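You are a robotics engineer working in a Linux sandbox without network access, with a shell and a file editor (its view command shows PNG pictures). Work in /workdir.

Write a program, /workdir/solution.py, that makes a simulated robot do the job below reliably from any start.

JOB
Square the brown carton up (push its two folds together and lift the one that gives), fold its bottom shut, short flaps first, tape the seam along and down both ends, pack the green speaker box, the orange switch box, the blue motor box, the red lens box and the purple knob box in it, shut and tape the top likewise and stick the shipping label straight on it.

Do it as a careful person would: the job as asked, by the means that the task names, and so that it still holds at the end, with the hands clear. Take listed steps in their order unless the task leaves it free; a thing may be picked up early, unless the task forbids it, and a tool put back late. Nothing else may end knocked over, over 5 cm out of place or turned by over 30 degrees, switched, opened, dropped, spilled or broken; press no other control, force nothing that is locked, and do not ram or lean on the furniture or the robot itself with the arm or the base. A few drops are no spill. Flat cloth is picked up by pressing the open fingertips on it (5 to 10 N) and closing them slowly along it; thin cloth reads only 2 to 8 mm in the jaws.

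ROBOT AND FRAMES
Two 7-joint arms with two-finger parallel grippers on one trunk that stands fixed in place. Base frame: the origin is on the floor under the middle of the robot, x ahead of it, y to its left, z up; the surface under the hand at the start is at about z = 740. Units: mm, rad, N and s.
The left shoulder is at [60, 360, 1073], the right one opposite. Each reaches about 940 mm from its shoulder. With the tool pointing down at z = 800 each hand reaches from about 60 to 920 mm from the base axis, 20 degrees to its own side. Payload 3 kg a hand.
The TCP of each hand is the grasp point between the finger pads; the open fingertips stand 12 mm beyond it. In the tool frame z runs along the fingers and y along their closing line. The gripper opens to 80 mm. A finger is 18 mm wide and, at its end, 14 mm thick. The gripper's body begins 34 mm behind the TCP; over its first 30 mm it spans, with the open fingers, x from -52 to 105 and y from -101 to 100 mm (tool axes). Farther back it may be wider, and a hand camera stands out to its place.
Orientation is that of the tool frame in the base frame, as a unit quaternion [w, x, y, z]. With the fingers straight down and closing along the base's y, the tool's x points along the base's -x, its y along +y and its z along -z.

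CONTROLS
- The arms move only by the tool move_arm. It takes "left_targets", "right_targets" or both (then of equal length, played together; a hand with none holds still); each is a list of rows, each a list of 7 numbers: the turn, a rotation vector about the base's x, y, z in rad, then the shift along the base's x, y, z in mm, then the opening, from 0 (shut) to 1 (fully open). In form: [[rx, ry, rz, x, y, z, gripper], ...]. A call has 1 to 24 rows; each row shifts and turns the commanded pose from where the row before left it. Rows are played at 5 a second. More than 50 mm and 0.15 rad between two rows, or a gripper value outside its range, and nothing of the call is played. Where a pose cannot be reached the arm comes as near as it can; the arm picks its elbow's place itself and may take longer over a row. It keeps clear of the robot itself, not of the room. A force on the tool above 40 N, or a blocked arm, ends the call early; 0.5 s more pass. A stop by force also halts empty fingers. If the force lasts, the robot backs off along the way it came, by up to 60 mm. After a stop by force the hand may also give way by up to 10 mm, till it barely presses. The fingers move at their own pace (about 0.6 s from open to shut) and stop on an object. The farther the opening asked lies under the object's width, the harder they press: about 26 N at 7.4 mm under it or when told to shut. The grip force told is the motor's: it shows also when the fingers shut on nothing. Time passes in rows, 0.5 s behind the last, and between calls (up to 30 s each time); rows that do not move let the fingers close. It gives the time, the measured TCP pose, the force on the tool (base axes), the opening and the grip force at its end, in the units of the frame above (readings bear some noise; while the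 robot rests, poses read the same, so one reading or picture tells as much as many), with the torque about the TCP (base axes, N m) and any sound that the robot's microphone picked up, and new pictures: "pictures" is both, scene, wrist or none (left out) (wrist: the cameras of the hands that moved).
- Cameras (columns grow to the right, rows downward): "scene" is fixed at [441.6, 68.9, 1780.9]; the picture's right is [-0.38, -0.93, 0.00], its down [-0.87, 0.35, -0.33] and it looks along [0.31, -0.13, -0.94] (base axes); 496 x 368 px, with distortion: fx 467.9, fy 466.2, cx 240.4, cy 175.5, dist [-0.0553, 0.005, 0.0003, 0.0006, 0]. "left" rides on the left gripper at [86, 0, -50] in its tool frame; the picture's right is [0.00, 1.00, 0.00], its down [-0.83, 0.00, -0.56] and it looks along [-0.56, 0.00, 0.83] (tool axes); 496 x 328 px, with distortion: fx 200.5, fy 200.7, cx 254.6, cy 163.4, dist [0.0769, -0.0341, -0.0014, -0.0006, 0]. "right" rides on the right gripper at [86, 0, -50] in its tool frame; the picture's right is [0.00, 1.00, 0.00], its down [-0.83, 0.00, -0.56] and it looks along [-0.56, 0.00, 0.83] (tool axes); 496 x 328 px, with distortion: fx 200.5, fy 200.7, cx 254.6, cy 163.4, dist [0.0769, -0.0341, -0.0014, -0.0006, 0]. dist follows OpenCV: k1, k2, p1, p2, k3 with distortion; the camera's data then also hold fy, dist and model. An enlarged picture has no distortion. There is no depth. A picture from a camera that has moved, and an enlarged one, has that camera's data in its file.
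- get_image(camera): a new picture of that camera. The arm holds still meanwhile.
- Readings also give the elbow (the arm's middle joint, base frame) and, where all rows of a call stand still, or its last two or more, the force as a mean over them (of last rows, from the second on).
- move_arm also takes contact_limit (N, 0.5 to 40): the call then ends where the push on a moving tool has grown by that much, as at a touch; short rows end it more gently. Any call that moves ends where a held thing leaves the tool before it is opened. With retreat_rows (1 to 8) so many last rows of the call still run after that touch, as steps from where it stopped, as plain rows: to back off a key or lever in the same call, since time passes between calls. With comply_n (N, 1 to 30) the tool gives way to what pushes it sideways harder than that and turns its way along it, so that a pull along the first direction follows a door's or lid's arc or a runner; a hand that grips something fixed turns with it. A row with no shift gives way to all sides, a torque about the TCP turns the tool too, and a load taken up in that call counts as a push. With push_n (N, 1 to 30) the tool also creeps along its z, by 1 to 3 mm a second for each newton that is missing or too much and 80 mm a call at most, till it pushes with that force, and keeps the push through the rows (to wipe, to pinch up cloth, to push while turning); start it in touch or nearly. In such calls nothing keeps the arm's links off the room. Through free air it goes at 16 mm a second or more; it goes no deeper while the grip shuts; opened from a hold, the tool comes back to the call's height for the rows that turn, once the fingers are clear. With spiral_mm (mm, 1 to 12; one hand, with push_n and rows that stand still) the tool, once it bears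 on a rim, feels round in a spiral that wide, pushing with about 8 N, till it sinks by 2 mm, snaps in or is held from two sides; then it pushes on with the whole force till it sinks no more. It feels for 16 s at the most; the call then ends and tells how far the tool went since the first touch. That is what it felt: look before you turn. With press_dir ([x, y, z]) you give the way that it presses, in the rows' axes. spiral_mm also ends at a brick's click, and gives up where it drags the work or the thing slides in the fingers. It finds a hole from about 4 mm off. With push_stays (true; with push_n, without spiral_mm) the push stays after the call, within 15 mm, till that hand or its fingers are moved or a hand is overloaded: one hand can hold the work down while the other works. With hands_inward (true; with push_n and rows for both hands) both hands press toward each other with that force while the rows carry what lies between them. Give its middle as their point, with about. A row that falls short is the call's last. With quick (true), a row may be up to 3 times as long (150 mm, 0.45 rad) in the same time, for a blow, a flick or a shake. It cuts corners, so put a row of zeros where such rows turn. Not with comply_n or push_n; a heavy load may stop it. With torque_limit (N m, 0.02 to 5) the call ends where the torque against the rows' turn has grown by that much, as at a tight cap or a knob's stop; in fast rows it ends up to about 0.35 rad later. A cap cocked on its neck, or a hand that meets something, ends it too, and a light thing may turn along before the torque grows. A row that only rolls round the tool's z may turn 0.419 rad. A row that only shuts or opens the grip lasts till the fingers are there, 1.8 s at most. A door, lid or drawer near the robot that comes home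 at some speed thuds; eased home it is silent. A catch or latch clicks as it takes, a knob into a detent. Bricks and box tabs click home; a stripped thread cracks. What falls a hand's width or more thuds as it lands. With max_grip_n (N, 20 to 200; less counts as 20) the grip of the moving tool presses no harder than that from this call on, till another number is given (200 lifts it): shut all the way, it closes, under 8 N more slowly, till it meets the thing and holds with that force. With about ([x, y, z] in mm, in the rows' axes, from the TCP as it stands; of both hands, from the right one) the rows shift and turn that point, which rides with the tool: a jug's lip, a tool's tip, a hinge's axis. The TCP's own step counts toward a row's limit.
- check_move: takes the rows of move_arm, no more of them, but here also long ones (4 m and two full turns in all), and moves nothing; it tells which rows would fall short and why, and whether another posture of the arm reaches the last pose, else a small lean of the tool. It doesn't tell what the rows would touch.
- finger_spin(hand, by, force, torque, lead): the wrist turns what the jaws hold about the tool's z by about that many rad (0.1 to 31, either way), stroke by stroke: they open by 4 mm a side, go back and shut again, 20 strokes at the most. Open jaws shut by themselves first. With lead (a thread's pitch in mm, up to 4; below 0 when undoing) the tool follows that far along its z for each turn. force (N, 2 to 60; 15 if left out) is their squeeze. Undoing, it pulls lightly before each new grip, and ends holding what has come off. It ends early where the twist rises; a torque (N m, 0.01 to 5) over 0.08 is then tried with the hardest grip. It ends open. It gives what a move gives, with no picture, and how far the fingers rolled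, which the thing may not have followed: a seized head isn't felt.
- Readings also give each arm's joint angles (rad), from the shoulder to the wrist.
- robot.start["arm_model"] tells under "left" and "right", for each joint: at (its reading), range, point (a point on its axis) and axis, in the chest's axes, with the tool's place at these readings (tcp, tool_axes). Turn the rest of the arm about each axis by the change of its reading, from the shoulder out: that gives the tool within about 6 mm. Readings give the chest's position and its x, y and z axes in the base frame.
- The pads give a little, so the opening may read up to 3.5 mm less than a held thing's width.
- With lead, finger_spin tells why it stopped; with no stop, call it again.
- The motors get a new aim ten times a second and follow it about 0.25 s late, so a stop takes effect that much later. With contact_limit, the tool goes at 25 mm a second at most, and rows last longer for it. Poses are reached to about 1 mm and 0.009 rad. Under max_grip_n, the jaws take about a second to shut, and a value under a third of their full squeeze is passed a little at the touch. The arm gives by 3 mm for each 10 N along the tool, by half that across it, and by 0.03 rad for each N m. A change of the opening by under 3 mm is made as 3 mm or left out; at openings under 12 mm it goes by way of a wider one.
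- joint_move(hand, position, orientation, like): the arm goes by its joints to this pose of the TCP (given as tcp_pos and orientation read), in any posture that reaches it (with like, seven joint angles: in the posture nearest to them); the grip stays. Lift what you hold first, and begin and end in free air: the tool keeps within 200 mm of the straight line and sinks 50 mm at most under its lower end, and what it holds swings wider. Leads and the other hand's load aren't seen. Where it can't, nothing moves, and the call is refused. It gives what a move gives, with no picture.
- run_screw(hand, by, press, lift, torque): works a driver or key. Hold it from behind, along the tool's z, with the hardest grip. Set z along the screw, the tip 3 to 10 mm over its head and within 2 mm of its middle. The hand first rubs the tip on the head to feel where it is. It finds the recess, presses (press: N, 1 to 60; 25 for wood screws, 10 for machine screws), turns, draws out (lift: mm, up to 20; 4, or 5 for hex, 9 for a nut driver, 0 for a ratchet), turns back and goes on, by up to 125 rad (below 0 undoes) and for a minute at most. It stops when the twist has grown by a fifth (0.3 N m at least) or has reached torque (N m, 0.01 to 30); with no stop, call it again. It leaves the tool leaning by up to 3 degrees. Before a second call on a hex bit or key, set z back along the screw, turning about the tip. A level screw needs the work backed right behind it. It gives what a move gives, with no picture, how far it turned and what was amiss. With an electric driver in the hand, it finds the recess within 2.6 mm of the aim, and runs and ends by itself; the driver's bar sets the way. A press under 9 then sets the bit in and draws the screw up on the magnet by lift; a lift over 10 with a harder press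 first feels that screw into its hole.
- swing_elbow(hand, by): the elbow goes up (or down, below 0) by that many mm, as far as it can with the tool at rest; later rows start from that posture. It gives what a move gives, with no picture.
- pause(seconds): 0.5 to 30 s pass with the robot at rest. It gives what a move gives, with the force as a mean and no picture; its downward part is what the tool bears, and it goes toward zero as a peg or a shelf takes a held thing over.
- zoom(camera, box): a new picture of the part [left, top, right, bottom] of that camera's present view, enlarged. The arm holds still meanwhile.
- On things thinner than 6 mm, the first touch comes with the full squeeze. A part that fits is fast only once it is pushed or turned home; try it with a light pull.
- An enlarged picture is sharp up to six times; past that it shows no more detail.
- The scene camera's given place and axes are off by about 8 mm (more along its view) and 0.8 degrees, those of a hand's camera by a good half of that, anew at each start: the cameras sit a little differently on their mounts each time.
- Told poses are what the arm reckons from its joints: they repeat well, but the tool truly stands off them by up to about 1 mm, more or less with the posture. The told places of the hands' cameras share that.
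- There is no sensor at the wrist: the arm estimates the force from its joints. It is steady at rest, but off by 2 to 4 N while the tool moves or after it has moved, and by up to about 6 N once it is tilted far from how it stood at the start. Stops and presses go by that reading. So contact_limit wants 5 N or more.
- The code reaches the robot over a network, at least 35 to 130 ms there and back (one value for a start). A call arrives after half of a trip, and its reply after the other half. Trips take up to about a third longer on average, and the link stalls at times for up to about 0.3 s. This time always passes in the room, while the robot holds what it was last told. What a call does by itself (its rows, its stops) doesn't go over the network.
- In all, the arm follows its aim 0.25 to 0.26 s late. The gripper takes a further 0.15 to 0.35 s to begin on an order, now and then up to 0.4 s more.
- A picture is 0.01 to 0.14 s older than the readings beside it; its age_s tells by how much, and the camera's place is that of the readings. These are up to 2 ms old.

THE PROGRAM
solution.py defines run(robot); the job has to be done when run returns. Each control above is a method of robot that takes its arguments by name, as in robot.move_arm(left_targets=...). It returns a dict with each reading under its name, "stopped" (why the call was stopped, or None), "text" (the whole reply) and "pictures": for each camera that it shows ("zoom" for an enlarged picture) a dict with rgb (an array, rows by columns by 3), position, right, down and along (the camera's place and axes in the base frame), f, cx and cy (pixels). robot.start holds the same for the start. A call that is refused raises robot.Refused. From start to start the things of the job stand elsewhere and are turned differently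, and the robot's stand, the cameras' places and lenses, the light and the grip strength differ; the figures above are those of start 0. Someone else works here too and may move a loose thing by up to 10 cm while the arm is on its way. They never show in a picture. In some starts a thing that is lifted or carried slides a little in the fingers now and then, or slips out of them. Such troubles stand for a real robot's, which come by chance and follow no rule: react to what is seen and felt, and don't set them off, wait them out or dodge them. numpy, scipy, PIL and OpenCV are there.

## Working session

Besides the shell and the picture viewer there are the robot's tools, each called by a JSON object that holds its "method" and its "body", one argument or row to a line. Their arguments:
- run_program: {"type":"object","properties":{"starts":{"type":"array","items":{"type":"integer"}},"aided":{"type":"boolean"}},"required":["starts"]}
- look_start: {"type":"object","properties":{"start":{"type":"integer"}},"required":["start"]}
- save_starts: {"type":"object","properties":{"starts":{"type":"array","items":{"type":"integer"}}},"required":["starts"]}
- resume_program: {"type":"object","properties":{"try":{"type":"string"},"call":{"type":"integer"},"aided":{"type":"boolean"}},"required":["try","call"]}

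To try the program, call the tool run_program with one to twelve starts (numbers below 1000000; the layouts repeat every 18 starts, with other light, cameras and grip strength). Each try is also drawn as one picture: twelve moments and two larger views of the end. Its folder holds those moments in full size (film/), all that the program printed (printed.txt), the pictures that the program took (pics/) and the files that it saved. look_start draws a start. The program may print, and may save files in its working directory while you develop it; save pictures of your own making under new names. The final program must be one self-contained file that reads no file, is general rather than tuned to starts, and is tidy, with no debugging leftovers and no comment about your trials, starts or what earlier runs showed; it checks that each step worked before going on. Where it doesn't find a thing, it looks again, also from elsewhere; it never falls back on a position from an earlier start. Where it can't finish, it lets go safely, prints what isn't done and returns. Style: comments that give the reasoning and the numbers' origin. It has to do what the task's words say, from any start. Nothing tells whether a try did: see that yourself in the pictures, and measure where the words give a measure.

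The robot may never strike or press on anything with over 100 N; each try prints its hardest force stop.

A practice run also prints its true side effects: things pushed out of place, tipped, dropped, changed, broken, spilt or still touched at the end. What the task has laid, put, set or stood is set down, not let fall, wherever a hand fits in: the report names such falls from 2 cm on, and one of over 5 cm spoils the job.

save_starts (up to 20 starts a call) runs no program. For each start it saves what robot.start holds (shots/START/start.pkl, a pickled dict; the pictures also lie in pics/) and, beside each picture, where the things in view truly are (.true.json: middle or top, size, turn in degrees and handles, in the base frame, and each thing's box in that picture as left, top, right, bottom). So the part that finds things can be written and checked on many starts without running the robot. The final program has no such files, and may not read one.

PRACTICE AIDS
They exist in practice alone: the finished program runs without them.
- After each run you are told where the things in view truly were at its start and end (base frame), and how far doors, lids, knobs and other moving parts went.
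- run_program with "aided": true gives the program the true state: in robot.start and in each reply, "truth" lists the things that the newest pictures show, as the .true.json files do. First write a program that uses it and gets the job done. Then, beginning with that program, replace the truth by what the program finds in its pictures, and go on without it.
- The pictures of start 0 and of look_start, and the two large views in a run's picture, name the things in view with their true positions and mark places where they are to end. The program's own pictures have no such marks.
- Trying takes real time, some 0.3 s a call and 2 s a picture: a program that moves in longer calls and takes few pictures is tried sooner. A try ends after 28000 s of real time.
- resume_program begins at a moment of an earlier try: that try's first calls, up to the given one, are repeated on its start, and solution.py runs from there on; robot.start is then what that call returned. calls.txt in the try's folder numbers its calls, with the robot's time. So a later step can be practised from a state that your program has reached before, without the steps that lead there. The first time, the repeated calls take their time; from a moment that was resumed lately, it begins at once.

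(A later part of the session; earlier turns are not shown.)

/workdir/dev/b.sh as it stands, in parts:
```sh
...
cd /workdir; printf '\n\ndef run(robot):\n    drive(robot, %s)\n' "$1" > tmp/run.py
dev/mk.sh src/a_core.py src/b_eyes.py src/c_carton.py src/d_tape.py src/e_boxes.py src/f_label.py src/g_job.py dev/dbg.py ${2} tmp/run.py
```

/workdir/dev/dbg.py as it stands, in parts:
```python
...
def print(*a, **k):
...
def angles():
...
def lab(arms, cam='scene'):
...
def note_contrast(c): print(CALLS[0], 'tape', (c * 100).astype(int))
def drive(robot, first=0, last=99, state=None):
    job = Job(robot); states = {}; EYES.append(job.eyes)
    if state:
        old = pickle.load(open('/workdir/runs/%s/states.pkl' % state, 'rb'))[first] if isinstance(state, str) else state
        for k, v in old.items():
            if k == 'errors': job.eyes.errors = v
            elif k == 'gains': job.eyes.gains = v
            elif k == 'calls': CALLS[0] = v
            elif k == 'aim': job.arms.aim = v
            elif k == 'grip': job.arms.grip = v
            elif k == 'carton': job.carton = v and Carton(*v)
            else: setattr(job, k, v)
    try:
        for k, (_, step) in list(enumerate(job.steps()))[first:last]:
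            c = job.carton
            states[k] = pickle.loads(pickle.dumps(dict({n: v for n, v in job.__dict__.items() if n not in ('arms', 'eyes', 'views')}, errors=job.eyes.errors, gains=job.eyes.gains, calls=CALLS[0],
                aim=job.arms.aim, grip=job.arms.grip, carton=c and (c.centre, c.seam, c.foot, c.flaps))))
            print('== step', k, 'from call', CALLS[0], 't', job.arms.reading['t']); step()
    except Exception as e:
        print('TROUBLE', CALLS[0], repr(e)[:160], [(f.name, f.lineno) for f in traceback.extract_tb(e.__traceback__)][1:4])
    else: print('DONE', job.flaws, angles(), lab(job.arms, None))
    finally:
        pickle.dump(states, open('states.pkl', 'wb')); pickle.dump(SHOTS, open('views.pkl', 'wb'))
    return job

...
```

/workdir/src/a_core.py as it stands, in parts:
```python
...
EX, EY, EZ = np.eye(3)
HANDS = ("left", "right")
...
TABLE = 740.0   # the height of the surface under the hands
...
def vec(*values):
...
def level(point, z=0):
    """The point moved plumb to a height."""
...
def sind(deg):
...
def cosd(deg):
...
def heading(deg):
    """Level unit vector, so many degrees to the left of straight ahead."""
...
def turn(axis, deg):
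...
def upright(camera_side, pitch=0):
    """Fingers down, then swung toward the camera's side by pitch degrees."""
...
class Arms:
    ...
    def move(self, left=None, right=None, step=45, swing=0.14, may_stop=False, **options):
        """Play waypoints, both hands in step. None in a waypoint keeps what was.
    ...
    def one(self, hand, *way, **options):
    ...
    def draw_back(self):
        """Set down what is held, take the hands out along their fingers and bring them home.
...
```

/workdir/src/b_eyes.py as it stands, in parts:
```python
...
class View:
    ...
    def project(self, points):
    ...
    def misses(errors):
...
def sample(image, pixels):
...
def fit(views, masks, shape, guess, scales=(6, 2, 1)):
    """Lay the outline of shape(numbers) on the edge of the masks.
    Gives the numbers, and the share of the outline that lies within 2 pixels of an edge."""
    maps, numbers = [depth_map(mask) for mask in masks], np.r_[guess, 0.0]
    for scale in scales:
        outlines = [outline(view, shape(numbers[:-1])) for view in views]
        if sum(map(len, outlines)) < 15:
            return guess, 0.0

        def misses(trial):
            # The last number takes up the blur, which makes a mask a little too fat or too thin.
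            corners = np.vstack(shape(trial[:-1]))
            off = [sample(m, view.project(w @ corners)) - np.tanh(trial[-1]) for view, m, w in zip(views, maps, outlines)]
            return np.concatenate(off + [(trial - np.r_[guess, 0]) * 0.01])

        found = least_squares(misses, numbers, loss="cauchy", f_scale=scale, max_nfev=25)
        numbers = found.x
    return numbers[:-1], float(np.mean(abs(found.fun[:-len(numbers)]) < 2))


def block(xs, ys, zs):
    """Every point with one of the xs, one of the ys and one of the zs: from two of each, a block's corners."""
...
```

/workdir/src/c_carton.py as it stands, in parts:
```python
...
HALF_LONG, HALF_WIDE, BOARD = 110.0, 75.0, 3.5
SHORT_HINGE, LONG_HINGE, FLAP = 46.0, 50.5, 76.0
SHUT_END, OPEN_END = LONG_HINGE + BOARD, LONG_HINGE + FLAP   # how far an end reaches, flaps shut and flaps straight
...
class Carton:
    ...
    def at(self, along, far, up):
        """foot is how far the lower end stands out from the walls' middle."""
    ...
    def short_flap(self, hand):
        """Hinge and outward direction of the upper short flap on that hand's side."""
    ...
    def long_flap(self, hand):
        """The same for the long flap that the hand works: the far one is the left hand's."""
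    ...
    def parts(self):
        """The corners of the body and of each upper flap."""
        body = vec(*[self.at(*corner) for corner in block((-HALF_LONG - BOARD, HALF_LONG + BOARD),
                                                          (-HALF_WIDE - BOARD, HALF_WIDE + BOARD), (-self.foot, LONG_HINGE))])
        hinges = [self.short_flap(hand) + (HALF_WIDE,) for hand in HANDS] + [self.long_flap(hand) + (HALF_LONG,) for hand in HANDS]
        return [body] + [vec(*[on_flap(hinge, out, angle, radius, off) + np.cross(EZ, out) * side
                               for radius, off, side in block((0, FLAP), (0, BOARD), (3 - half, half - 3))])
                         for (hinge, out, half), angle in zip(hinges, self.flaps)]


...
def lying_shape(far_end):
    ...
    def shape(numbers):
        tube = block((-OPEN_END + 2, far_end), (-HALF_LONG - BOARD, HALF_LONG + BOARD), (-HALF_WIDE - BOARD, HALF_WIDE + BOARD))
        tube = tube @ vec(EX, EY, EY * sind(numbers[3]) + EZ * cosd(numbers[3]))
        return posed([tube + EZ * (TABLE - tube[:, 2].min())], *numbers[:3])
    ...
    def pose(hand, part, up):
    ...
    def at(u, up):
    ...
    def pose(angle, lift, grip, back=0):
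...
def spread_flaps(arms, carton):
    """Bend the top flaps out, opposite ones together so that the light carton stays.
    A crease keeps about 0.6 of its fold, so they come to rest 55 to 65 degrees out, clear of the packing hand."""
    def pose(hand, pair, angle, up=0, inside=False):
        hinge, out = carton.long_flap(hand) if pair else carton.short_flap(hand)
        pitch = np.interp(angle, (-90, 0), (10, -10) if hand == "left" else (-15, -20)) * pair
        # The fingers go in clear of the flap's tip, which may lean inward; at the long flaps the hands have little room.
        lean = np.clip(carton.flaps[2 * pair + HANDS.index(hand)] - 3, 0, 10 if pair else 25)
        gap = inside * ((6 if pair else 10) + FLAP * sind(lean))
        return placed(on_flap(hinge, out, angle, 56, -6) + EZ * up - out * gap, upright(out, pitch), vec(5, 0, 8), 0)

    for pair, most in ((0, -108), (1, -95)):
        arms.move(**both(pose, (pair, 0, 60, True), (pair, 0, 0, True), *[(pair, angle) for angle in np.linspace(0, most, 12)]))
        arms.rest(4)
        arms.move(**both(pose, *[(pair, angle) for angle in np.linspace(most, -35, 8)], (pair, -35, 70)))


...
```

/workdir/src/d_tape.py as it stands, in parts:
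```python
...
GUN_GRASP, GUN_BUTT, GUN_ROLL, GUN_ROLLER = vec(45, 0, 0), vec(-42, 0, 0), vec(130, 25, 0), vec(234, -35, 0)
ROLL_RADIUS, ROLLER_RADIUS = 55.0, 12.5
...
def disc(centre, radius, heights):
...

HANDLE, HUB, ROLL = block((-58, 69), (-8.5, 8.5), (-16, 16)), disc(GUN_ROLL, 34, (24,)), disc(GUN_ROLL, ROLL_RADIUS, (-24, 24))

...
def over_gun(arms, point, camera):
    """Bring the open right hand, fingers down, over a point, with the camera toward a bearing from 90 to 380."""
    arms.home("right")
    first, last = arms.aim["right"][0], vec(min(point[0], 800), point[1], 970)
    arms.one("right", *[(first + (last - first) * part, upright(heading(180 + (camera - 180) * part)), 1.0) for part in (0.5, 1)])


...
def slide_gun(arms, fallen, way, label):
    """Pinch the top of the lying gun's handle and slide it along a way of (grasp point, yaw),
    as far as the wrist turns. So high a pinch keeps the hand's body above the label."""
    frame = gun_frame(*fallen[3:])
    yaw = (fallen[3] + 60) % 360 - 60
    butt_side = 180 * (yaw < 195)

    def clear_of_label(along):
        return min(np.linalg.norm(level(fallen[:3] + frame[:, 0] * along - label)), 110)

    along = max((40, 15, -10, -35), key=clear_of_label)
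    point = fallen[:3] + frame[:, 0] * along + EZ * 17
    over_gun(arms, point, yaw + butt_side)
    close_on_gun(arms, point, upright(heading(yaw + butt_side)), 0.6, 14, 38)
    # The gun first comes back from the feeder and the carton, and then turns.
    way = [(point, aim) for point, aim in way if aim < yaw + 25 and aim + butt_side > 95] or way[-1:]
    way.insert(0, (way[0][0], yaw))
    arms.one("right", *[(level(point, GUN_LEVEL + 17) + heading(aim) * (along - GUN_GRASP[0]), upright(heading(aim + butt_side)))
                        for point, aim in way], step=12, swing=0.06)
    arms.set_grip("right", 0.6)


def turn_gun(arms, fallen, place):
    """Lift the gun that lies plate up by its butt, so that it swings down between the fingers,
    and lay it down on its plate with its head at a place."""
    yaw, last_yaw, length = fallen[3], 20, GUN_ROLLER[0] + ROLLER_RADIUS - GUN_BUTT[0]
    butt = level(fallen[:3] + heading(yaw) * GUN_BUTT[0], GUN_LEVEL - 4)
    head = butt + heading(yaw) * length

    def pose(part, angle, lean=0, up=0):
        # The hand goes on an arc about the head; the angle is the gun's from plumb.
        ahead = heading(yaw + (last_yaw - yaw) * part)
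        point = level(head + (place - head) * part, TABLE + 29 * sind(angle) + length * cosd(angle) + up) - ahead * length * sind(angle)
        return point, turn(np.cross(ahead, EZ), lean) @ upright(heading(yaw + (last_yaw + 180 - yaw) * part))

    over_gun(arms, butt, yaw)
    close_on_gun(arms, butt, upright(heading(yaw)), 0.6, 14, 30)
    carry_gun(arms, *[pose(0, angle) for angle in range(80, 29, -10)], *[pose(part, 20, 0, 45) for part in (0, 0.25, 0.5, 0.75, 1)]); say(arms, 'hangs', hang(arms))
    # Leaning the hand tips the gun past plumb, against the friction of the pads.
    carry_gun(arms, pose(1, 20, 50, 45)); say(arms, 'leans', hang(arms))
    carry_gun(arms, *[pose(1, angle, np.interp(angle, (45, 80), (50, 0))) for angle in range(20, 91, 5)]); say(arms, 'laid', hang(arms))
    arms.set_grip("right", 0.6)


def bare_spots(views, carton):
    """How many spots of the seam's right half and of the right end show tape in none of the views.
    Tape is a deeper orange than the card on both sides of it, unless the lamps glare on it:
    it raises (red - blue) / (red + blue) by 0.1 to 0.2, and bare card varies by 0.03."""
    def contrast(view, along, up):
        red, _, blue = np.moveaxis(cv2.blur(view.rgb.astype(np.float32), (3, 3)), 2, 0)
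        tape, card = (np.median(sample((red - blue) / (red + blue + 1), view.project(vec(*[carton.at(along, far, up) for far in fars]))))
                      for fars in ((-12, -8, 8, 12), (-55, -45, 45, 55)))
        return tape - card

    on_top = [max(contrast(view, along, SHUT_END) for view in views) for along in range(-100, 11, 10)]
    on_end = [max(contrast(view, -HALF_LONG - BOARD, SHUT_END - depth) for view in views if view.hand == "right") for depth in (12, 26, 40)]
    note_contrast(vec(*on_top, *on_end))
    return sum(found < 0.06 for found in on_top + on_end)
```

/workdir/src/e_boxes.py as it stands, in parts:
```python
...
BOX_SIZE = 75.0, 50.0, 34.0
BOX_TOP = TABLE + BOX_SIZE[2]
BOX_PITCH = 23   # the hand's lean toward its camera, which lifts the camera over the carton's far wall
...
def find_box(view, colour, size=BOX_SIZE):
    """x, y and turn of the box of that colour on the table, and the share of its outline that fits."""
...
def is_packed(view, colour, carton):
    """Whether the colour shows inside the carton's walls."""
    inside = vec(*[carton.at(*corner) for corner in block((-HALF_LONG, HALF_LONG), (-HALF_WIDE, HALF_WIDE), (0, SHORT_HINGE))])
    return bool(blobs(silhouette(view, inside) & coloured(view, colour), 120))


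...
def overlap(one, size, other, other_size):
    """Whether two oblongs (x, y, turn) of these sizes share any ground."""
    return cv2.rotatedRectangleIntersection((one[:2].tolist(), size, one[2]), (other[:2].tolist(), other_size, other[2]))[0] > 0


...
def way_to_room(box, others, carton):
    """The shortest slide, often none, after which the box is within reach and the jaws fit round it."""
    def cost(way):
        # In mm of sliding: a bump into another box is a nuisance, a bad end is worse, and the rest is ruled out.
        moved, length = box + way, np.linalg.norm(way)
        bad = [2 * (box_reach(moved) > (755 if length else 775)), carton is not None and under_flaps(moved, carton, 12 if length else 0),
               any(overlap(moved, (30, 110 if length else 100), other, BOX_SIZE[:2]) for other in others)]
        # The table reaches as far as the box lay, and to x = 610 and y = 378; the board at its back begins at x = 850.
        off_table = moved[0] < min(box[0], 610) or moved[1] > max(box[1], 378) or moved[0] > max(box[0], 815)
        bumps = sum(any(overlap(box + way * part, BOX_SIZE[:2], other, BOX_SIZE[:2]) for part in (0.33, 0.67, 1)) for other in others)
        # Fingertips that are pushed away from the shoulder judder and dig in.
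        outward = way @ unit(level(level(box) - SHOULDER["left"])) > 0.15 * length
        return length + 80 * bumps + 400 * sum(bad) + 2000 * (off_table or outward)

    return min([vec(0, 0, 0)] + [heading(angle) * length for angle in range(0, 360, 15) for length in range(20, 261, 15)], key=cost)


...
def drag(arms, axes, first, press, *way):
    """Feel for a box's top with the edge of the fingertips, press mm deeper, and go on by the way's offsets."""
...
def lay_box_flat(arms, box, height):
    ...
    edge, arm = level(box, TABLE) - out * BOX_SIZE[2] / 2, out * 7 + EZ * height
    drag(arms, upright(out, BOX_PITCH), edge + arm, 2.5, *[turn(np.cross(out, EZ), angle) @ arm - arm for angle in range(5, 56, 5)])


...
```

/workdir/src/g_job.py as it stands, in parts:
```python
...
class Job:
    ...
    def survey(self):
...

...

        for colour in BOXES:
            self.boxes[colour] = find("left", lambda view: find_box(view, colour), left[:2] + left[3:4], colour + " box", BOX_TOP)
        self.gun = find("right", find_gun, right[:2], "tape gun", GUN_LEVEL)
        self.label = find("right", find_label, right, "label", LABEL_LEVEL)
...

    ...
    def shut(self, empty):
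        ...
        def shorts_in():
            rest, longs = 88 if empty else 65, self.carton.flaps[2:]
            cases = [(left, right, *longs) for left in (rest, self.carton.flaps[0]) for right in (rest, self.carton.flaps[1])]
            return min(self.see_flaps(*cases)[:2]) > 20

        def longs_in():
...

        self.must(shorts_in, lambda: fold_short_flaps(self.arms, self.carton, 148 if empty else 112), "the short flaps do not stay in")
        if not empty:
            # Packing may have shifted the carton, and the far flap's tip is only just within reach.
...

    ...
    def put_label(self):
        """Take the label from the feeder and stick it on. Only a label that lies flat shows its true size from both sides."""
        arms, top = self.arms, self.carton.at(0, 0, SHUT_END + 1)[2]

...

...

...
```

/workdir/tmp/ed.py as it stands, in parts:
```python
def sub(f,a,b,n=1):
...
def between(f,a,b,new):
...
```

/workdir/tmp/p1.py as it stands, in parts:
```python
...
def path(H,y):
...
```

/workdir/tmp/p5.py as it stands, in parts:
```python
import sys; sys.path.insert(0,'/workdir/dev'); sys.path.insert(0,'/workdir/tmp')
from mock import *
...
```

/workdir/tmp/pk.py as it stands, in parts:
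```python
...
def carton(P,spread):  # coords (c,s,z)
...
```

```bash
cd /workdir && cat > tmp/c2.py <<'EOF'
import sys; sys.path.insert(0,'/workdir/tmp')
from ed import *
f='src/b_eyes.py'
between(f,'        def misses(trial):','        found = least_squares(misses, numbers','''        def misses(values):
            # The last number takes up the blur, which makes a mask a little too fat or too thin.
            corners = np.vstack(shape(values[:-1]))
            off = [sample(depths, view.project(weights @ corners)) - np.tanh(values[-1])
                   for view, depths, weights in zip(views, maps, outlines)]
            return np.concatenate(off + [(values - np.r_[guess, 0]) * 0.01])

''')
f='src/c_carton.py'
between(f,'        body = vec(*[self.at(*corner) for corner in block((-HALF_LONG - BOARD','        return [body] +','''        body = vec(*[self.at(*corner) for corner in block(OUTER_LENGTH, OUTER_WIDTH, (-self.foot, LONG_HINGE))])
        hinges = [self.short_flap(hand) + (HALF_WIDE,) for hand in HANDS]
        hinges += [self.long_flap(hand) + (HALF_LONG,) for hand in HANDS]
''')
sub(f,"SHORT_HINGE, LONG_HINGE, FLAP =","OUTER_LENGTH, OUTER_WIDTH = vec(-1, 1) * (HALF_LONG + BOARD), vec(-1, 1) * (HALF_WIDE + BOARD)\nSHORT_HINGE, LONG_HINGE, FLAP =")
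sub(f,"far_end), (-HALF_LONG - BOARD, HALF_LONG + BOARD), (-HALF_WIDE - BOARD, HALF_WIDE + BOARD))","far_end), OUTER_LENGTH, OUTER_WIDTH)")
sub(f,"(pair, 0, 0, True), *[(pair, angle) for angle in np.linspace(0, most, 12)]))","(pair, 0, 0, True),\n                         *[(pair, angle) for angle in np.linspace(0, most, 12)]))")
f='src/d_tape.py'
sub(f,"HANDLE, HUB, ROLL = block((-58, 69), (-8.5, 8.5), (-16, 16)), disc(GUN_ROLL, 34, (24,)), disc(GUN_ROLL, ROLL_RADIUS, (-24, 24))",
      "HANDLE = block((-58, 69), (-8.5, 8.5), (-16, 16))\nHUB, ROLL = disc(GUN_ROLL, 34, (24,)), disc(GUN_ROLL, ROLL_RADIUS, (-24, 24))")
sub(f,"(camera - 180) * part)), 1.0) for part in (0.5, 1)])","(camera - 180) * part)), 1.0)\n                        for part in (0.5, 1)])")
sub(f,"* (along - GUN_GRASP[0]), upright(heading(aim + butt_side)))\n                        for point, aim in way]","* (along - GUN_GRASP[0]),\n                         upright(heading(aim + butt_side))) for point, aim in way]")
sub(f,"""        point = level(head + (place - head) * part, TABLE + 29 * sind(angle) + length * cosd(angle) + up) - ahead * length * sind(angle)
""","""        height = TABLE + 29 * sind(angle) + length * cosd(angle) + up
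        point = level(head + (place - head) * part, height) - ahead * length * sind(angle)
""")
sub(f,"range(80, 29, -10)], *[pose(part, 20, 0, 45)","range(80, 29, -10)],\n              *[pose(part, 20, 0, 45)")
between(f,"    it raises (red - blue) / (red + blue) by 0.1",None,'''    it raises (red - blue) / (red + blue) by 0.2 to 0.3, while bare card varies by 0.06."""
    def contrast(view, along, up):
        red, _, blue = np.moveaxis(cv2.blur(view.rgb.astype(np.float32), (3, 3)), 2, 0)
        depth = (red - blue) / (red + blue + 1)
        tape, card = (np.median(sample(depth, view.project(vec(*[carton.at(along, far, up) for far in fars]))))
                      for fars in ((-12, -8, 8, 12), (-55, -45, 45, 55)))
        return tape - card

    on_top = [max(contrast(view, along, SHUT_END) for view in views) for along in range(-100, 11, 10)]
    on_end = [max(contrast(view, -HALF_LONG - BOARD, SHUT_END - down) for view in views if view.hand == "right")
              for down in (12, 26, 40)]
    note_contrast(vec(*on_top, *on_end))
    return sum(found < 0.1 for found in on_top + on_end)
''')
f='src/e_boxes.py'
sub(f,"""    inside = vec(*[carton.at(*corner) for corner in block((-HALF_LONG, HALF_LONG), (-HALF_WIDE, HALF_WIDE), (0, SHORT_HINGE))])
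""","""    corners = block((-HALF_LONG, HALF_LONG), (-HALF_WIDE, HALF_WIDE), (0, SHORT_HINGE))
    inside = vec(*[carton.at(*corner) for corner in corners])
""")
sub(f,"(one[:2].tolist(), size, one[2]), (other[:2].tolist(), other_size, other[2]))[0] > 0","(one[:2].tolist(), size, one[2]),\n                                            (other[:2].tolist(), other_size, other[2]))[0] > 0")
sub(f,"else 775)), carton is not None and","else 775)),\n               carton is not None and")
sub(f,"other, BOX_SIZE[:2]) for part in (0.33, 0.67, 1)) for other in others)","other, BOX_SIZE[:2]) for part in (0.33, 0.67, 1))\n                    for other in others)")
sub(f,"    return min([vec(0, 0, 0)] + [heading(angle) * length for angle in range(0, 360, 15) for length in range(20, 261, 15)], key=cost)",
      "    ways = [heading(angle) * length for angle in range(0, 360, 15) for length in range(20, 261, 15)]\n    return min([vec(0, 0, 0)] + ways, key=cost)")
sub(f,"    drag(arms, upright(out, BOX_PITCH), edge + arm, 2.5, *[turn(np.cross(out, EZ), angle) @ arm - arm for angle in range(5, 56, 5)])",
      "    arc = [turn(np.cross(out, EZ), angle) @ arm - arm for angle in range(5, 56, 5)]\n    drag(arms, upright(out, BOX_PITCH), edge + arm, 2.5, *arc)")
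f='src/g_job.py'
sub(f,"find_box(view, colour), left[:2] + left[3:4], colour + \" box\", BOX_TOP)","find_box(view, colour), left[:2] + left[3:4],\n                                      colour + \" box\", BOX_TOP)")
sub(f,"for left in (rest, self.carton.flaps[0]) for right in (rest, self.carton.flaps[1])]","for left in (rest, self.carton.flaps[0])\n                     for right in (rest, self.carton.flaps[1])]")
sub(f,"148 if empty else 112), \"the short flaps do not stay in\")","148 if empty else 112),\n                  \"the short flaps do not stay in\")")
sub(f,'"""Take the label from the feeder and stick it on. Only a label that lies flat shows its true size from both sides."""','"""Take the label from the feeder and stick it on. Only a label that lies flat shows its true size."""')
sub('dev/dbg.py',"    else: print('DONE', job.flaws, angles(), lab(job.arms, None))\n","    else:\n        print('DONE', job.flaws, angles(), lab(job.arms, None))\n        if last > 11: job.arms.draw_back(); job.arms.move(**{hand: [(None, None, 1.0)] for hand in HANDS})\n")
EOF
python3 tmp/c2.py && python3 dev/final.py && timeout 500 python3 tmp/p5.py 12 2>&1 | grep -E "== step|Error|Traceback" ; dev/b.sh "0, 99"
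```

```text
undefined: []
unused: ['run', '_']
1942 lines; longest 125 ; over 130: 0
words: ['start', 'runs', 'run']
== step 0 find the things 7 calls t 12
== step 1 make room for the carton 35 calls t 76
== step 2 square the carton up 42 calls t 200
== step 3 stand it bottom up 13 calls t 230
== step 4 fold its bottom shut 17 calls t 301
== step 5 tape its bottom 146 calls t 601
== step 6 turn it over 39 calls t 683
== step 7 spread its top flaps 12 calls t 724
== step 8 pack the five boxes 91 calls t 879
== step 9 fold its top shut 24 calls t 963
== step 10 tape its top 146 calls t 1263
== step 11 stick the label on 41 calls t 1354
```

{"method": "run_program", "body": {
  "starts": [2016,2017,2018,2020,2022,2023,2025,2026,2029,2030,2032,2033],
  "aided": false
}}

```text
start 2016: the program ran to its end; ended at 1644 s after 903 calls; force stops 0; side effects: none; picture: runs/074_start2016/film.png
truly, at the start (base frame, mm): brown carton middle [664.0, -163.0, 742.0], turned -75.0 degrees; green speaker box middle [774.0, 307.0, 757.0], turned 7.0 degrees; brown carton inside top [621.0, -174.0, 818.0], turned -75.0 degrees; orange switch box middle [644.0, 31.0, 757.0], turned 52.0 degrees; blue motor box middle [907.0, 166.0, 757.0], turned -106.0 degrees; red lens box middle [731.0, 175.0, 757.0], turned 62.0 degrees; purple knob box middle [832.0, 66.0, 757.0], turned 175.0 degrees; shipping label middle [943.0, -450.0, 815.0], turned -88.0 degrees; brown carton back bottom flap middle [617.0, -330.0, 751.0], turned to 0.0 degrees (shut 90.0, open 0.0); brown carton front bottom flap middle [578.0, -185.0, 742.0], turned to 0.0 degrees (shut 90.0, open 0.0); brown carton left bottom flap middle [573.0, -150.0, 748.0], turned to 0.0 degrees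 (shut 90.0, open 0.0); brown carton back wall middle [702.0, -307.0, 751.0], turned to 178.0 degrees (shut 90.0, open 0.0); brown carton left wall middle [655.0, -129.0, 748.0], turned to 2.0 degrees (shut 90.0, open 0.0); brown carton back top flap middle [788.0, -285.0, 751.0], turned to 0.0 degrees (shut 90.0, open 0.0); brown carton front top flap middle [750.0, -140.0, 742.0], turned to 0.0 degrees (shut 90.0, open 0.0); brown carton left top flap middle [737.0, -107.0, 748.0], turned to 0.0 degrees (shut 90.0, open 0.0)
truly, at the end (base frame, mm): brown carton middle [730.0, 27.0, 792.0], turned -67.0 degrees; shipping label middle [627.0, -20.0, 845.0], turned 24.0 degrees; brown carton right top flap middle [689.0, -74.0, 839.0], turned to 89.7 degrees (shut 90.0, open 0.0); brown carton left top flap middle [632.0, 62.0, 839.0], turned to 89.7 degrees (shut 90.0, open 0.0); brown carton right wall middle [705.0, -108.0, 792.0], turned to 88.0 degrees (shut 90.0, open 0.0); brown carton left wall middle [616.0, 97.0, 792.0], turned to 88.0 degrees (shut 90.0, open 0.0); brown carton back top flap middle [626.0, -23.0, 843.0], turned to 89.4 degrees (shut 90.0, open 0.0); brown carton front top flap middle [695.0, 12.0, 843.0], turned to 89.5 degrees (shut 90.0, open 0.0); brown carton back wall middle [591.0, -39.0, 792.0], turned to 92.0 degrees (shut 90.0, open 0.0); leaflet middle [1006.0, -157.0, 873.0], turned -87.0 degrees; label feeder middle [969.0, -450.0, 777.0], turned -88.0 degrees; red tape gun middle [739.0, -627.0, 769.0], turned 12.0 degrees
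truly, parts that move: brown carton back bottom flap turns from 90 (shut) to 0 (open) degrees: 0 at the start, 0 to 90 on the way, 90 at the end; brown carton front bottom flap turns from 90 (shut) to 0 (open) degrees: 0 at the start, 0 to 90 on the way, 90 at the end; brown carton left bottom flap turns from 90 (shut) to 0 (open) degrees: 0 at the start, 0 to 89.7 on the way, 89.7 at the end; brown carton back wall turns from 90 (shut) to 0 (open) degrees: 178 at the start, 92 to 178 on the way, 92 at the end; brown carton left wall turns from 90 (shut) to 0 (open) degrees: 2 at the start, 2 to 88 on the way, 88 at the end; brown carton back top flap turns from 90 (shut) to 0 (open) degrees: 0 at the start, -51.2 to 89.7 on the way, 89.4 at the end; brown carton front top flap turns from 90 (shut) to 0 (open) degrees: 0 at the start, -51.9 to 89.8 on the way, 89.5 at the end; brown carton left top flap turns from 90 (shut) to 0 (open) degrees: 0 at the start, -62.2 to 107 on the way, 89.7 at the end
DONE []

start 2017: the program ran to its end; ended at 2530 s after 1477 calls; force stops 6, the hardest at 42 N; side effects: none; picture: runs/074_start2017/film.png
truly, at the start (base frame, mm): brown carton middle [700.0, 15.0, 742.0], turned -90.0 degrees; green speaker box middle [620.0, 202.0, 757.0], turned -87.0 degrees; brown carton inside top [655.0, 15.0, 818.0], turned -90.0 degrees; orange switch box middle [566.0, 315.0, 757.0], turned -7.0 degrees; blue motor box middle [828.0, 326.0, 757.0], turned 119.0 degrees; red lens box middle [712.0, 330.0, 757.0], turned -42.0 degrees; purple knob box middle [797.0, 166.0, 757.0], turned -8.0 degrees; shipping label middle [870.0, -295.0, 815.0], turned -90.0 degrees; brown carton back bottom flap middle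 [611.0, -135.0, 751.0], turned to 0.0 degrees (shut 90.0, open 0.0); brown carton right bottom flap middle [615.0, -170.0, 744.0], turned to -0.0 degrees (shut 90.0, open 0.0); brown carton back wall middle [700.0, -135.0, 751.0], turned to 178.0 degrees (shut 90.0, open 0.0); brown carton front bottom flap middle [611.0, 15.0, 742.0], turned to 0.0 degrees (shut 90.0, open 0.0); brown carton left bottom flap middle [615.0, 50.0, 748.0], turned to 0.0 degrees (shut 90.0, open 0.0); brown carton back top flap middle [789.0, -135.0, 751.0], turned to 0.0 degrees (shut 90.0, open 0.0); brown carton left wall middle [700.0, 50.0, 748.0], turned to 2.0 degrees (shut 90.0, open 0.0); red tape gun middle [674.0, -456.0, 769.0], turned 10.0 degrees
truly, at the end (base frame, mm): brown carton middle [703.0, 34.0, 792.0], turned -65.0 degrees; shipping label middle [602.0, -19.0, 845.0], turned 25.0 degrees; brown carton right top flap middle [665.0, -68.0, 839.0], turned to 89.7 degrees (shut 90.0, open 0.0); brown carton left top flap middle [605.0, 67.0, 839.0], turned to 89.7 degrees (shut 90.0, open 0.0); red tape gun middle [676.0, -459.0, 769.0], turned 11.0 degrees; brown carton right wall middle [682.0, -102.0, 792.0], turned to 88.0 degrees (shut 90.0, open 0.0); brown carton left wall middle [587.0, 101.0, 792.0], turned to 88.0 degrees (shut 90.0, open 0.0); brown carton front top flap middle [669.0, 18.0, 843.0], turned to 89.4 degrees (shut 90.0, open 0.0); brown carton back top flap middle [601.0, -19.0, 843.0], turned to 89.4 degrees (shut 90.0, open 0.0); label feeder middle [896.0, -295.0, 777.0], turned -90.0 degrees; brown carton back wall middle [566.0, -35.0, 792.0], turned to 92.0 degrees (shut 90.0, open 0.0)
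truly, parts that move: brown carton back bottom flap turns from 90 (shut) to 0 (open) degrees: 0 at the start, -2.2 to 90.3 on the way, 90 at the end; brown carton right bottom flap turns from 90 (shut) to 0 (open) degrees: -0 at the start, -0 to 155.9 on the way, 89.7 at the end; brown carton back wall turns from 90 (shut) to 0 (open) degrees: 178 at the start, 45 to 178 on the way, 92 at the end; brown carton front bottom flap turns from 90 (shut) to 0 (open) degrees: 0 at the start, 0 to 90.3 on the way, 90 at the end; brown carton left bottom flap turns from 90 (shut) to 0 (open) degrees: 0 at the start, 0 to 146.2 on the way, 89.7 at the end; brown carton back top flap turns from 90 (shut) to 0 (open) degrees: 0 at the start, -90.6 to 89.8 on the way, 89.4 at the end; brown carton left wall turns from 90 (shut) to 0 (open) degrees: 2 at the start, 2 to 135 on the way, 88 at the end; brown carton left top flap turns from 90 (shut) to 0 (open) degrees: 0 at the start, -110.3 to 107.3 on the way, 89.7 at the end
Drawing back: (stopped in row 2 (left hand): the force on the tool changed by as much as was asked; the commanded pose now lies on the row's line, as
Drawing back: (stopped in row 6 (right hand): the held thing left the tool; the commanded pose is now the measured one)
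Drawing back: (stopped in row 16 (right hand): the held thing left the tool; the commanded pose is now the measured one)
Drawing back: (stopped in row 22 (right hand): the held thing left the tool; the commanded pose is now the measured one)
Drawing back: (stopped in row 12 (right hand): the held thing left the tool; the commanded pose is now the measured one)
Drawing back: (stopped in row 18 (right hand): the held thing left the tool; the commanded pose is now the measured one)
Drawing back: the tape gun has slid in the fingers
Drawing back: (stopped in row 4 (right hand): the force on the tool passed its limit at 42 N (the readings are from after the stop); the commanded po
DONE []

start 2018: the program ran to its end; ended at 1426 s after 811 calls; force stops 0; side effects: none; picture: runs/074_start2018/film.png
truly, at the start (base frame, mm): brown carton middle [737.0, -64.0, 742.0], turned -94.0 degrees; green speaker box middle [706.0, 217.0, 757.0], turned -163.0 degrees; brown carton inside top [692.0, -61.0, 818.0], turned -94.0 degrees; orange switch box middle [719.0, 319.0, 757.0], turned 108.0 degrees; blue motor box middle [561.0, 273.0, 757.0], turned 92.0 degrees; red lens box middle [591.0, 173.0, 757.0], turned 9.0 degrees; purple knob box middle [834.0, 213.0, 757.0], turned -97.0 degrees; shipping label middle [908.0, -352.0, 815.0], turned -80.0 degrees; brown carton back bottom flap middle [639.0, -208.0, 751.0], turned to 0.0 degrees (shut 90.0, open 0.0); brown carton front bottom flap middle [648.0, -58.0, 742.0], turned to 0.0 degrees (shut 90.0, open 0.0); brown carton back wall middle [727.0, -214.0, 751.0], turned to 178.0 degrees (shut 90.0, open 0.0); brown carton left bottom flap middle [654.0, -23.0, 748.0], turned to 0.0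 degrees (shut 90.0, open 0.0); brown carton left wall middle [739.0, -29.0, 748.0], turned to 2.0 degrees (shut 90.0, open 0.0); brown carton back top flap middle [816.0, -219.0, 751.0], turned to 0.0 degrees (shut 90.0, open 0.0); brown carton front top flap middle [826.0, -70.0, 742.0], turned to 0.0 degrees (shut 90.0, open 0.0); brown carton left top flap middle [824.0, -35.0, 748.0], turned to 0.0 degrees (shut 90.0, open 0.0)
truly, at the end (base frame, mm): brown carton middle [729.0, 28.0, 792.0], turned -66.0 degrees; shipping label middle [628.0, -19.0, 845.0], turned 25.0 degrees; brown carton right top flap middle [689.0, -73.0, 839.0], turned to 89.7 degrees (shut 90.0, open 0.0); brown carton left top flap middle [631.0, 62.0, 839.0], turned to 89.7 degrees (shut 90.0, open 0.0); brown carton right wall middle [706.0, -107.0, 792.0], turned to 88.0 degrees (shut 90.0, open 0.0); brown carton left wall middle [614.0, 96.0, 792.0], turned to 88.0 degrees (shut 90.0, open 0.0); brown carton back top flap middle [626.0, -24.0, 843.0], turned to 89.5 degrees (shut 90.0, open 0.0); brown carton front top flap middle [694.0, 13.0, 843.0], turned to 89.7 degrees (shut 90.0, open 0.0); red tape gun middle [683.0, -539.0, 769.0], turned 17.0 degrees; brown carton back wall middle [591.0, -40.0, 792.0], turned to 92.0 degrees (shut 90.0, open 0.0); label feeder middle [933.0, -347.0, 777.0], turned -80.0 degrees
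truly, parts that move: brown carton back bottom flap turns from 90 (shut) to 0 (open) degrees: 0 at the start, -2.2 to 90.3 on the way, 90 at the end; brown carton front bottom flap turns from 90 (shut) to 0 (open) degrees: 0 at the start, -1.1 to 90.3 on the way, 90 at the end; brown carton back wall turns from 90 (shut) to 0 (open) degrees: 178 at the start, 45 to 178 on the way, 92 at the end; brown carton left bottom flap turns from 90 (shut) to 0 (open) degrees: 0 at the start, 0 to 148.3 on the way, 89.7 at the end; brown carton left wall turns from 90 (shut) to 0 (open) degrees: 2 at the start, 2 to 135 on the way, 88 at the end; brown carton back top flap turns from 90 (shut) to 0 (open) degrees: 0 at the start, -91.9 to 89.8 on the way, 89.5 at the end; brown carton front top flap turns from 90 (shut) to 0 (open) degrees: 0 at the start, -91.2 to 89.9 on the way, 89.7 at the end; brown carton left top flap turns from 90 (shut) to 0 (open) degrees: 0 at the start, -109.1 to 107.3 on the way, 89.7 at the end
DONE []

start 2020: the program ran to its end; ended at 1535 s after 871 calls; force stops 0; side effects: none; picture: runs/074_start2020/film.png
truly, at the start (base frame, mm): brown carton middle [695.0, -23.0, 742.0], turned -91.0 degrees; green speaker box middle [569.0, 240.0, 757.0], turned 124.0 degrees; brown carton inside top [651.0, -22.0, 818.0], turned -91.0 degrees; orange switch box middle [627.0, 381.0, 757.0], turned 32.0 degrees; blue motor box middle [800.0, 323.0, 757.0], turned -111.0 degrees; red lens box middle [686.0, 258.0, 757.0], turned -84.0 degrees; purple knob box middle [765.0, 206.0, 757.0], turned 100.0 degrees; shipping label middle [931.0, -307.0, 815.0], turned -87.0 degrees; brown carton back bottom flap middle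 [605.0, -172.0, 751.0], turned to 0.0 degrees (shut 90.0, open 0.0); brown carton back wall middle [693.0, -173.0, 751.0], turned to 178.0 degrees (shut 90.0, open 0.0); brown carton front bottom flap middle [606.0, -22.0, 742.0], turned to 0.0 degrees (shut 90.0, open 0.0); brown carton left bottom flap middle [611.0, 13.0, 748.0], turned to 0.0 degrees (shut 90.0, open 0.0); brown carton left wall middle [696.0, 12.0, 748.0], turned to 2.0 degrees (shut 90.0, open 0.0); brown carton back top flap middle [782.0, -174.0, 751.0], turned to 0.0 degrees (shut 90.0, open 0.0); brown carton front top flap middle [784.0, -24.0, 742.0], turned to 0.0 degrees (shut 90.0, open 0.0); brown carton left top flap middle [781.0, 11.0, 748.0], turned to 0.0 degrees (shut 90.0, open 0.0)
truly, at the end (base frame, mm): brown carton middle [730.0, 28.0, 792.0], turned -66.0 degrees; shipping label middle [627.0, -23.0, 846.0], turned 24.0 degrees; brown carton right top flap middle [690.0, -73.0, 839.0], turned to 89.6 degrees (shut 90.0, open 0.0); brown carton left top flap middle [632.0, 63.0, 839.0], turned to 89.6 degrees (shut 90.0, open 0.0); brown carton right wall middle [706.0, -107.0, 792.0], turned to 88.0 degrees (shut 90.0, open 0.0); brown carton left wall middle [615.0, 97.0, 792.0], turned to 88.0 degrees (shut 90.0, open 0.0); brown carton back top flap middle [627.0, -23.0, 844.0], turned to 88.5 degrees (shut 90.0, open 0.0); brown carton front top flap middle [695.0, 13.0, 844.0], turned to 88.5 degrees (shut 90.0, open 0.0); red tape gun middle [790.0, -468.0, 769.0], turned 6.0 degrees; brown carton back wall middle [592.0, -39.0, 792.0], turned to 92.0 degrees (shut 90.0, open 0.0); label feeder middle [957.0, -306.0, 777.0], turned -87.0 degrees
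truly, parts that move: brown carton back bottom flap turns from 90 (shut) to 0 (open) degrees: 0 at the start, -2.3 to 90.3 on the way, 90 at the end; brown carton back wall turns from 90 (shut) to 0 (open) degrees: 178 at the start, 45 to 178 on the way, 92 at the end; brown carton front bottom flap turns from 90 (shut) to 0 (open) degrees: 0 at the start, -0.1 to 90.3 on the way, 90 at the end; brown carton left bottom flap turns from 90 (shut) to 0 (open) degrees: 0 at the start, 0 to 147.1 on the way, 89.7 at the end; brown carton left wall turns from 90 (shut) to 0 (open) degrees: 2 at the start, 2 to 135 on the way, 88 at the end; brown carton back top flap turns from 90 (shut) to 0 (open) degrees: 0 at the start, -90 to 88.8 on the way, 88.5 at the end; brown carton front top flap turns from 90 (shut) to 0 (open) degrees: 0 at the start, -91.5 to 90 on the way, 88.5 at the end; brown carton left top flap turns from 90 (shut) to 0 (open) degrees: 0 at the start, -110.1 to 107.5 on the way, 89.6 at the end
Drawing back: the fingers missed the purple box
DONE []

start 2022: the program ran to its end; ended at 1520 s after 843 calls; force stops 0; side effects: none; picture: runs/074_start2022/film.png
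truly, at the start (base frame, mm): brown carton middle [686.0, -33.0, 742.0], turned -107.0 degrees; green speaker box middle [676.0, 410.0, 757.0], turned 69.0 degrees; brown carton inside top [643.0, -20.0, 818.0], turned -107.0 degrees; orange switch box middle [745.0, 174.0, 757.0], turned 69.0 degrees; blue motor box middle [706.0, 276.0, 757.0], turned -80.0 degrees; red lens box middle [583.0, 169.0, 757.0], turned -10.0 degrees; purple knob box middle [889.0, 310.0, 757.0], turned -69.0 degrees; shipping label middle [870.0, -295.0, 815.0], turned -90.0 degrees; brown carton back bottom flap middle [558.0, -151.0, 751.0], turned to 0.0 degrees (shut 90.0, open 0.0); brown carton back wall middle [643.0, -176.0, 751.0], turned to 178.0 degrees (shut 90.0, open 0.0); brown carton front bottom flap middle [601.0, -7.0, 742.0], turned to 0.0 degrees (shut 90.0, open 0.0); brown carton left bottom flap middle [615.0, 25.0, 748.0], turned to 0.0 degrees (shut 90.0, open 0.0); brown carton back top flap middle [728.0, -202.0, 751.0], turned to 0.0 degrees (shut 90.0, open 0.0); brown carton left wall middle [696.0, 1.0, 748.0], turned to 2.0 degrees (shut 90.0, open 0.0); brown carton front top flap middle [771.0, -58.0, 742.0], turned to 0.0 degrees (shut 90.0, open 0.0); brown carton left top flap middle [777.0, -23.0, 748.0], turned to 0.0 degrees (shut 90.0, open 0.0)
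truly, at the end (base frame, mm): brown carton middle [704.0, 27.0, 792.0], turned -66.0 degrees; shipping label middle [602.0, -22.0, 846.0], turned 24.0 degrees; brown carton right top flap middle [664.0, -73.0, 839.0], turned to 89.6 degrees (shut 90.0, open 0.0); brown carton right wall middle [680.0, -108.0, 792.0], turned to 88.5 degrees (shut 90.0, open 0.0); brown carton left top flap middle [606.0, 62.0, 839.0], turned to 89.6 degrees (shut 90.0, open 0.0); brown carton left wall middle [589.0, 96.0, 792.0], turned to 88.5 degrees (shut 90.0, open 0.0); red tape gun middle [728.0, -485.0, 769.0], turned 8.0 degrees; brown carton back top flap middle [600.0, -23.0, 844.0], turned to 88.2 degrees (shut 90.0, open 0.0); brown carton front top flap middle [669.0, 12.0, 844.0], turned to 88.3 degrees (shut 90.0, open 0.0); label feeder middle [896.0, -295.0, 777.0], turned -90.0 degrees; brown carton back wall middle [565.0, -39.0, 792.0], turned to 91.5 degrees (shut 90.0, open 0.0)
truly, parts that move: brown carton back bottom flap turns from 90 (shut) to 0 (open) degrees: 0 at the start, -2.3 to 90.3 on the way, 90 at the end; brown carton back wall turns from 90 (shut) to 0 (open) degrees: 178 at the start, 45 to 178 on the way, 91.5 at the end; brown carton front bottom flap turns from 90 (shut) to 0 (open) degrees: 0 at the start, 0 to 90.3 on the way, 90 at the end; brown carton left bottom flap turns from 90 (shut) to 0 (open) degrees: 0 at the start, 0 to 146.5 on the way, 89.7 at the end; brown carton back top flap turns from 90 (shut) to 0 (open) degrees: 0 at the start, -89.6 to 88.4 on the way, 88.2 at the end; brown carton left wall turns from 90 (shut) to 0 (open) degrees: 2 at the start, 2 to 135 on the way, 88.5 at the end; brown carton front top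 flap turns from 90 (shut) to 0 (open) degrees: 0 at the start, -91.3 to 89.3 on the way, 88.3 at the end; brown carton left top flap turns from 90 (shut) to 0 (open) degrees: 0 at the start, -109.9 to 107.3 on the way, 89.6 at the end
DONE []

start 2023: the program ran to its end; ended at 1487 s after 824 calls; force stops 0; side effects: none; picture: runs/074_start2023/film.png
truly, at the start (base frame, mm): brown carton middle [672.0, 37.0, 742.0], turned -91.0 degrees; green speaker box middle [613.0, 223.0, 757.0], turned -65.0 degrees; brown carton inside top [628.0, 37.0, 818.0], turned -91.0 degrees; orange switch box middle [602.0, 334.0, 757.0], turned -34.0 degrees; blue motor box middle [733.0, 201.0, 757.0], turned -168.0 degrees; red lens box middle [712.0, 387.0, 757.0], turned 113.0 degrees; purple knob box middle [868.0, 366.0, 757.0], turned 147.0 degrees; shipping label middle [894.0, -304.0, 815.0], turned -87.0 degrees; brown carton back bottom flap middle [582.0, -112.0, 751.0], turned to 0.0 degrees (shut 90.0, open 0.0); brown carton back wall middle [671.0, -113.0, 751.0], turned to 178.0 degrees (shut 90.0, open 0.0); brown carton back top flap middle [760.0, -114.0, 751.0], turned to 0.0 degrees (shut 90.0, open 0.0); brown carton front bottom flap middle [583.0, 37.0, 742.0], turned to 0.0 degrees (shut 90.0, open 0.0); brown carton left bottom flap middle [588.0, 73.0, 748.0], turned to 0.0 degrees (shut 90.0, open 0.0); brown carton left wall middle [673.0, 72.0, 748.0], turned to 2.0 degrees (shut 90.0, open 0.0); brown carton front top flap middle [761.0, 36.0, 742.0], turned to 0.0 degrees (shut 90.0, open 0.0); brown carton left top flap middle [758.0, 71.0, 748.0], turned to 0.0 degrees (shut 90.0, open 0.0)
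truly, at the end (base frame, mm): brown carton middle [725.0, 29.0, 793.0], turned -66.0 degrees; shipping label middle [621.0, -19.0, 846.0], turned 24.0 degrees; brown carton right top flap middle [686.0, -73.0, 840.0], turned to 89.6 degrees (shut 90.0, open 0.0); brown carton left top flap middle [627.0, 62.0, 840.0], turned to 89.6 degrees (shut 90.0, open 0.0); brown carton right wall middle [702.0, -107.0, 793.0], turned to 88.0 degrees (shut 90.0, open 0.0); brown carton left wall middle [610.0, 97.0, 793.0], turned to 88.0 degrees (shut 90.0, open 0.0); brown carton back top flap middle [622.0, -23.0, 844.0], turned to 88.5 degrees (shut 90.0, open 0.0); red tape gun middle [777.0, -466.0, 769.0], turned 5.0 degrees; brown carton front top flap middle [691.0, 13.0, 844.0], turned to 88.9 degrees (shut 90.0, open 0.0); label feeder middle [920.0, -303.0, 777.0], turned -87.0 degrees; brown carton back wall middle [587.0, -39.0, 792.0], turned to 92.0 degrees (shut 90.0, open 0.0)
truly, parts that move: brown carton back bottom flap turns from 90 (shut) to 0 (open) degrees: 0 at the start, -2.3 to 89.9 on the way, 89.9 at the end; brown carton back wall turns from 90 (shut) to 0 (open) degrees: 178 at the start, 45 to 178 on the way, 92 at the end; brown carton back top flap turns from 90 (shut) to 0 (open) degrees: 0 at the start, -88.5 to 88.9 on the way, 88.5 at the end; brown carton front bottom flap turns from 90 (shut) to 0 (open) degrees: 0 at the start, 0 to 90.3 on the way, 89.9 at the end; brown carton left bottom flap turns from 90 (shut) to 0 (open) degrees: 0 at the start, 0 to 152.1 on the way, 89.7 at the end; brown carton left wall turns from 90 (shut) to 0 (open) degrees: 2 at the start, 2 to 135 on the way, 88 at the end; brown carton front top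 flap turns from 90 (shut) to 0 (open) degrees: 0 at the start, -94.3 to 90 on the way, 88.9 at the end; brown carton left top flap turns from 90 (shut) to 0 (open) degrees: 0 at the start, -110.7 to 107.4 on the way, 89.6 at the end
DONE []

start 2025: the program ran to its end; ended at 1531 s after 837 calls; force stops 0; side effects: none; picture: runs/074_start2025/film.png
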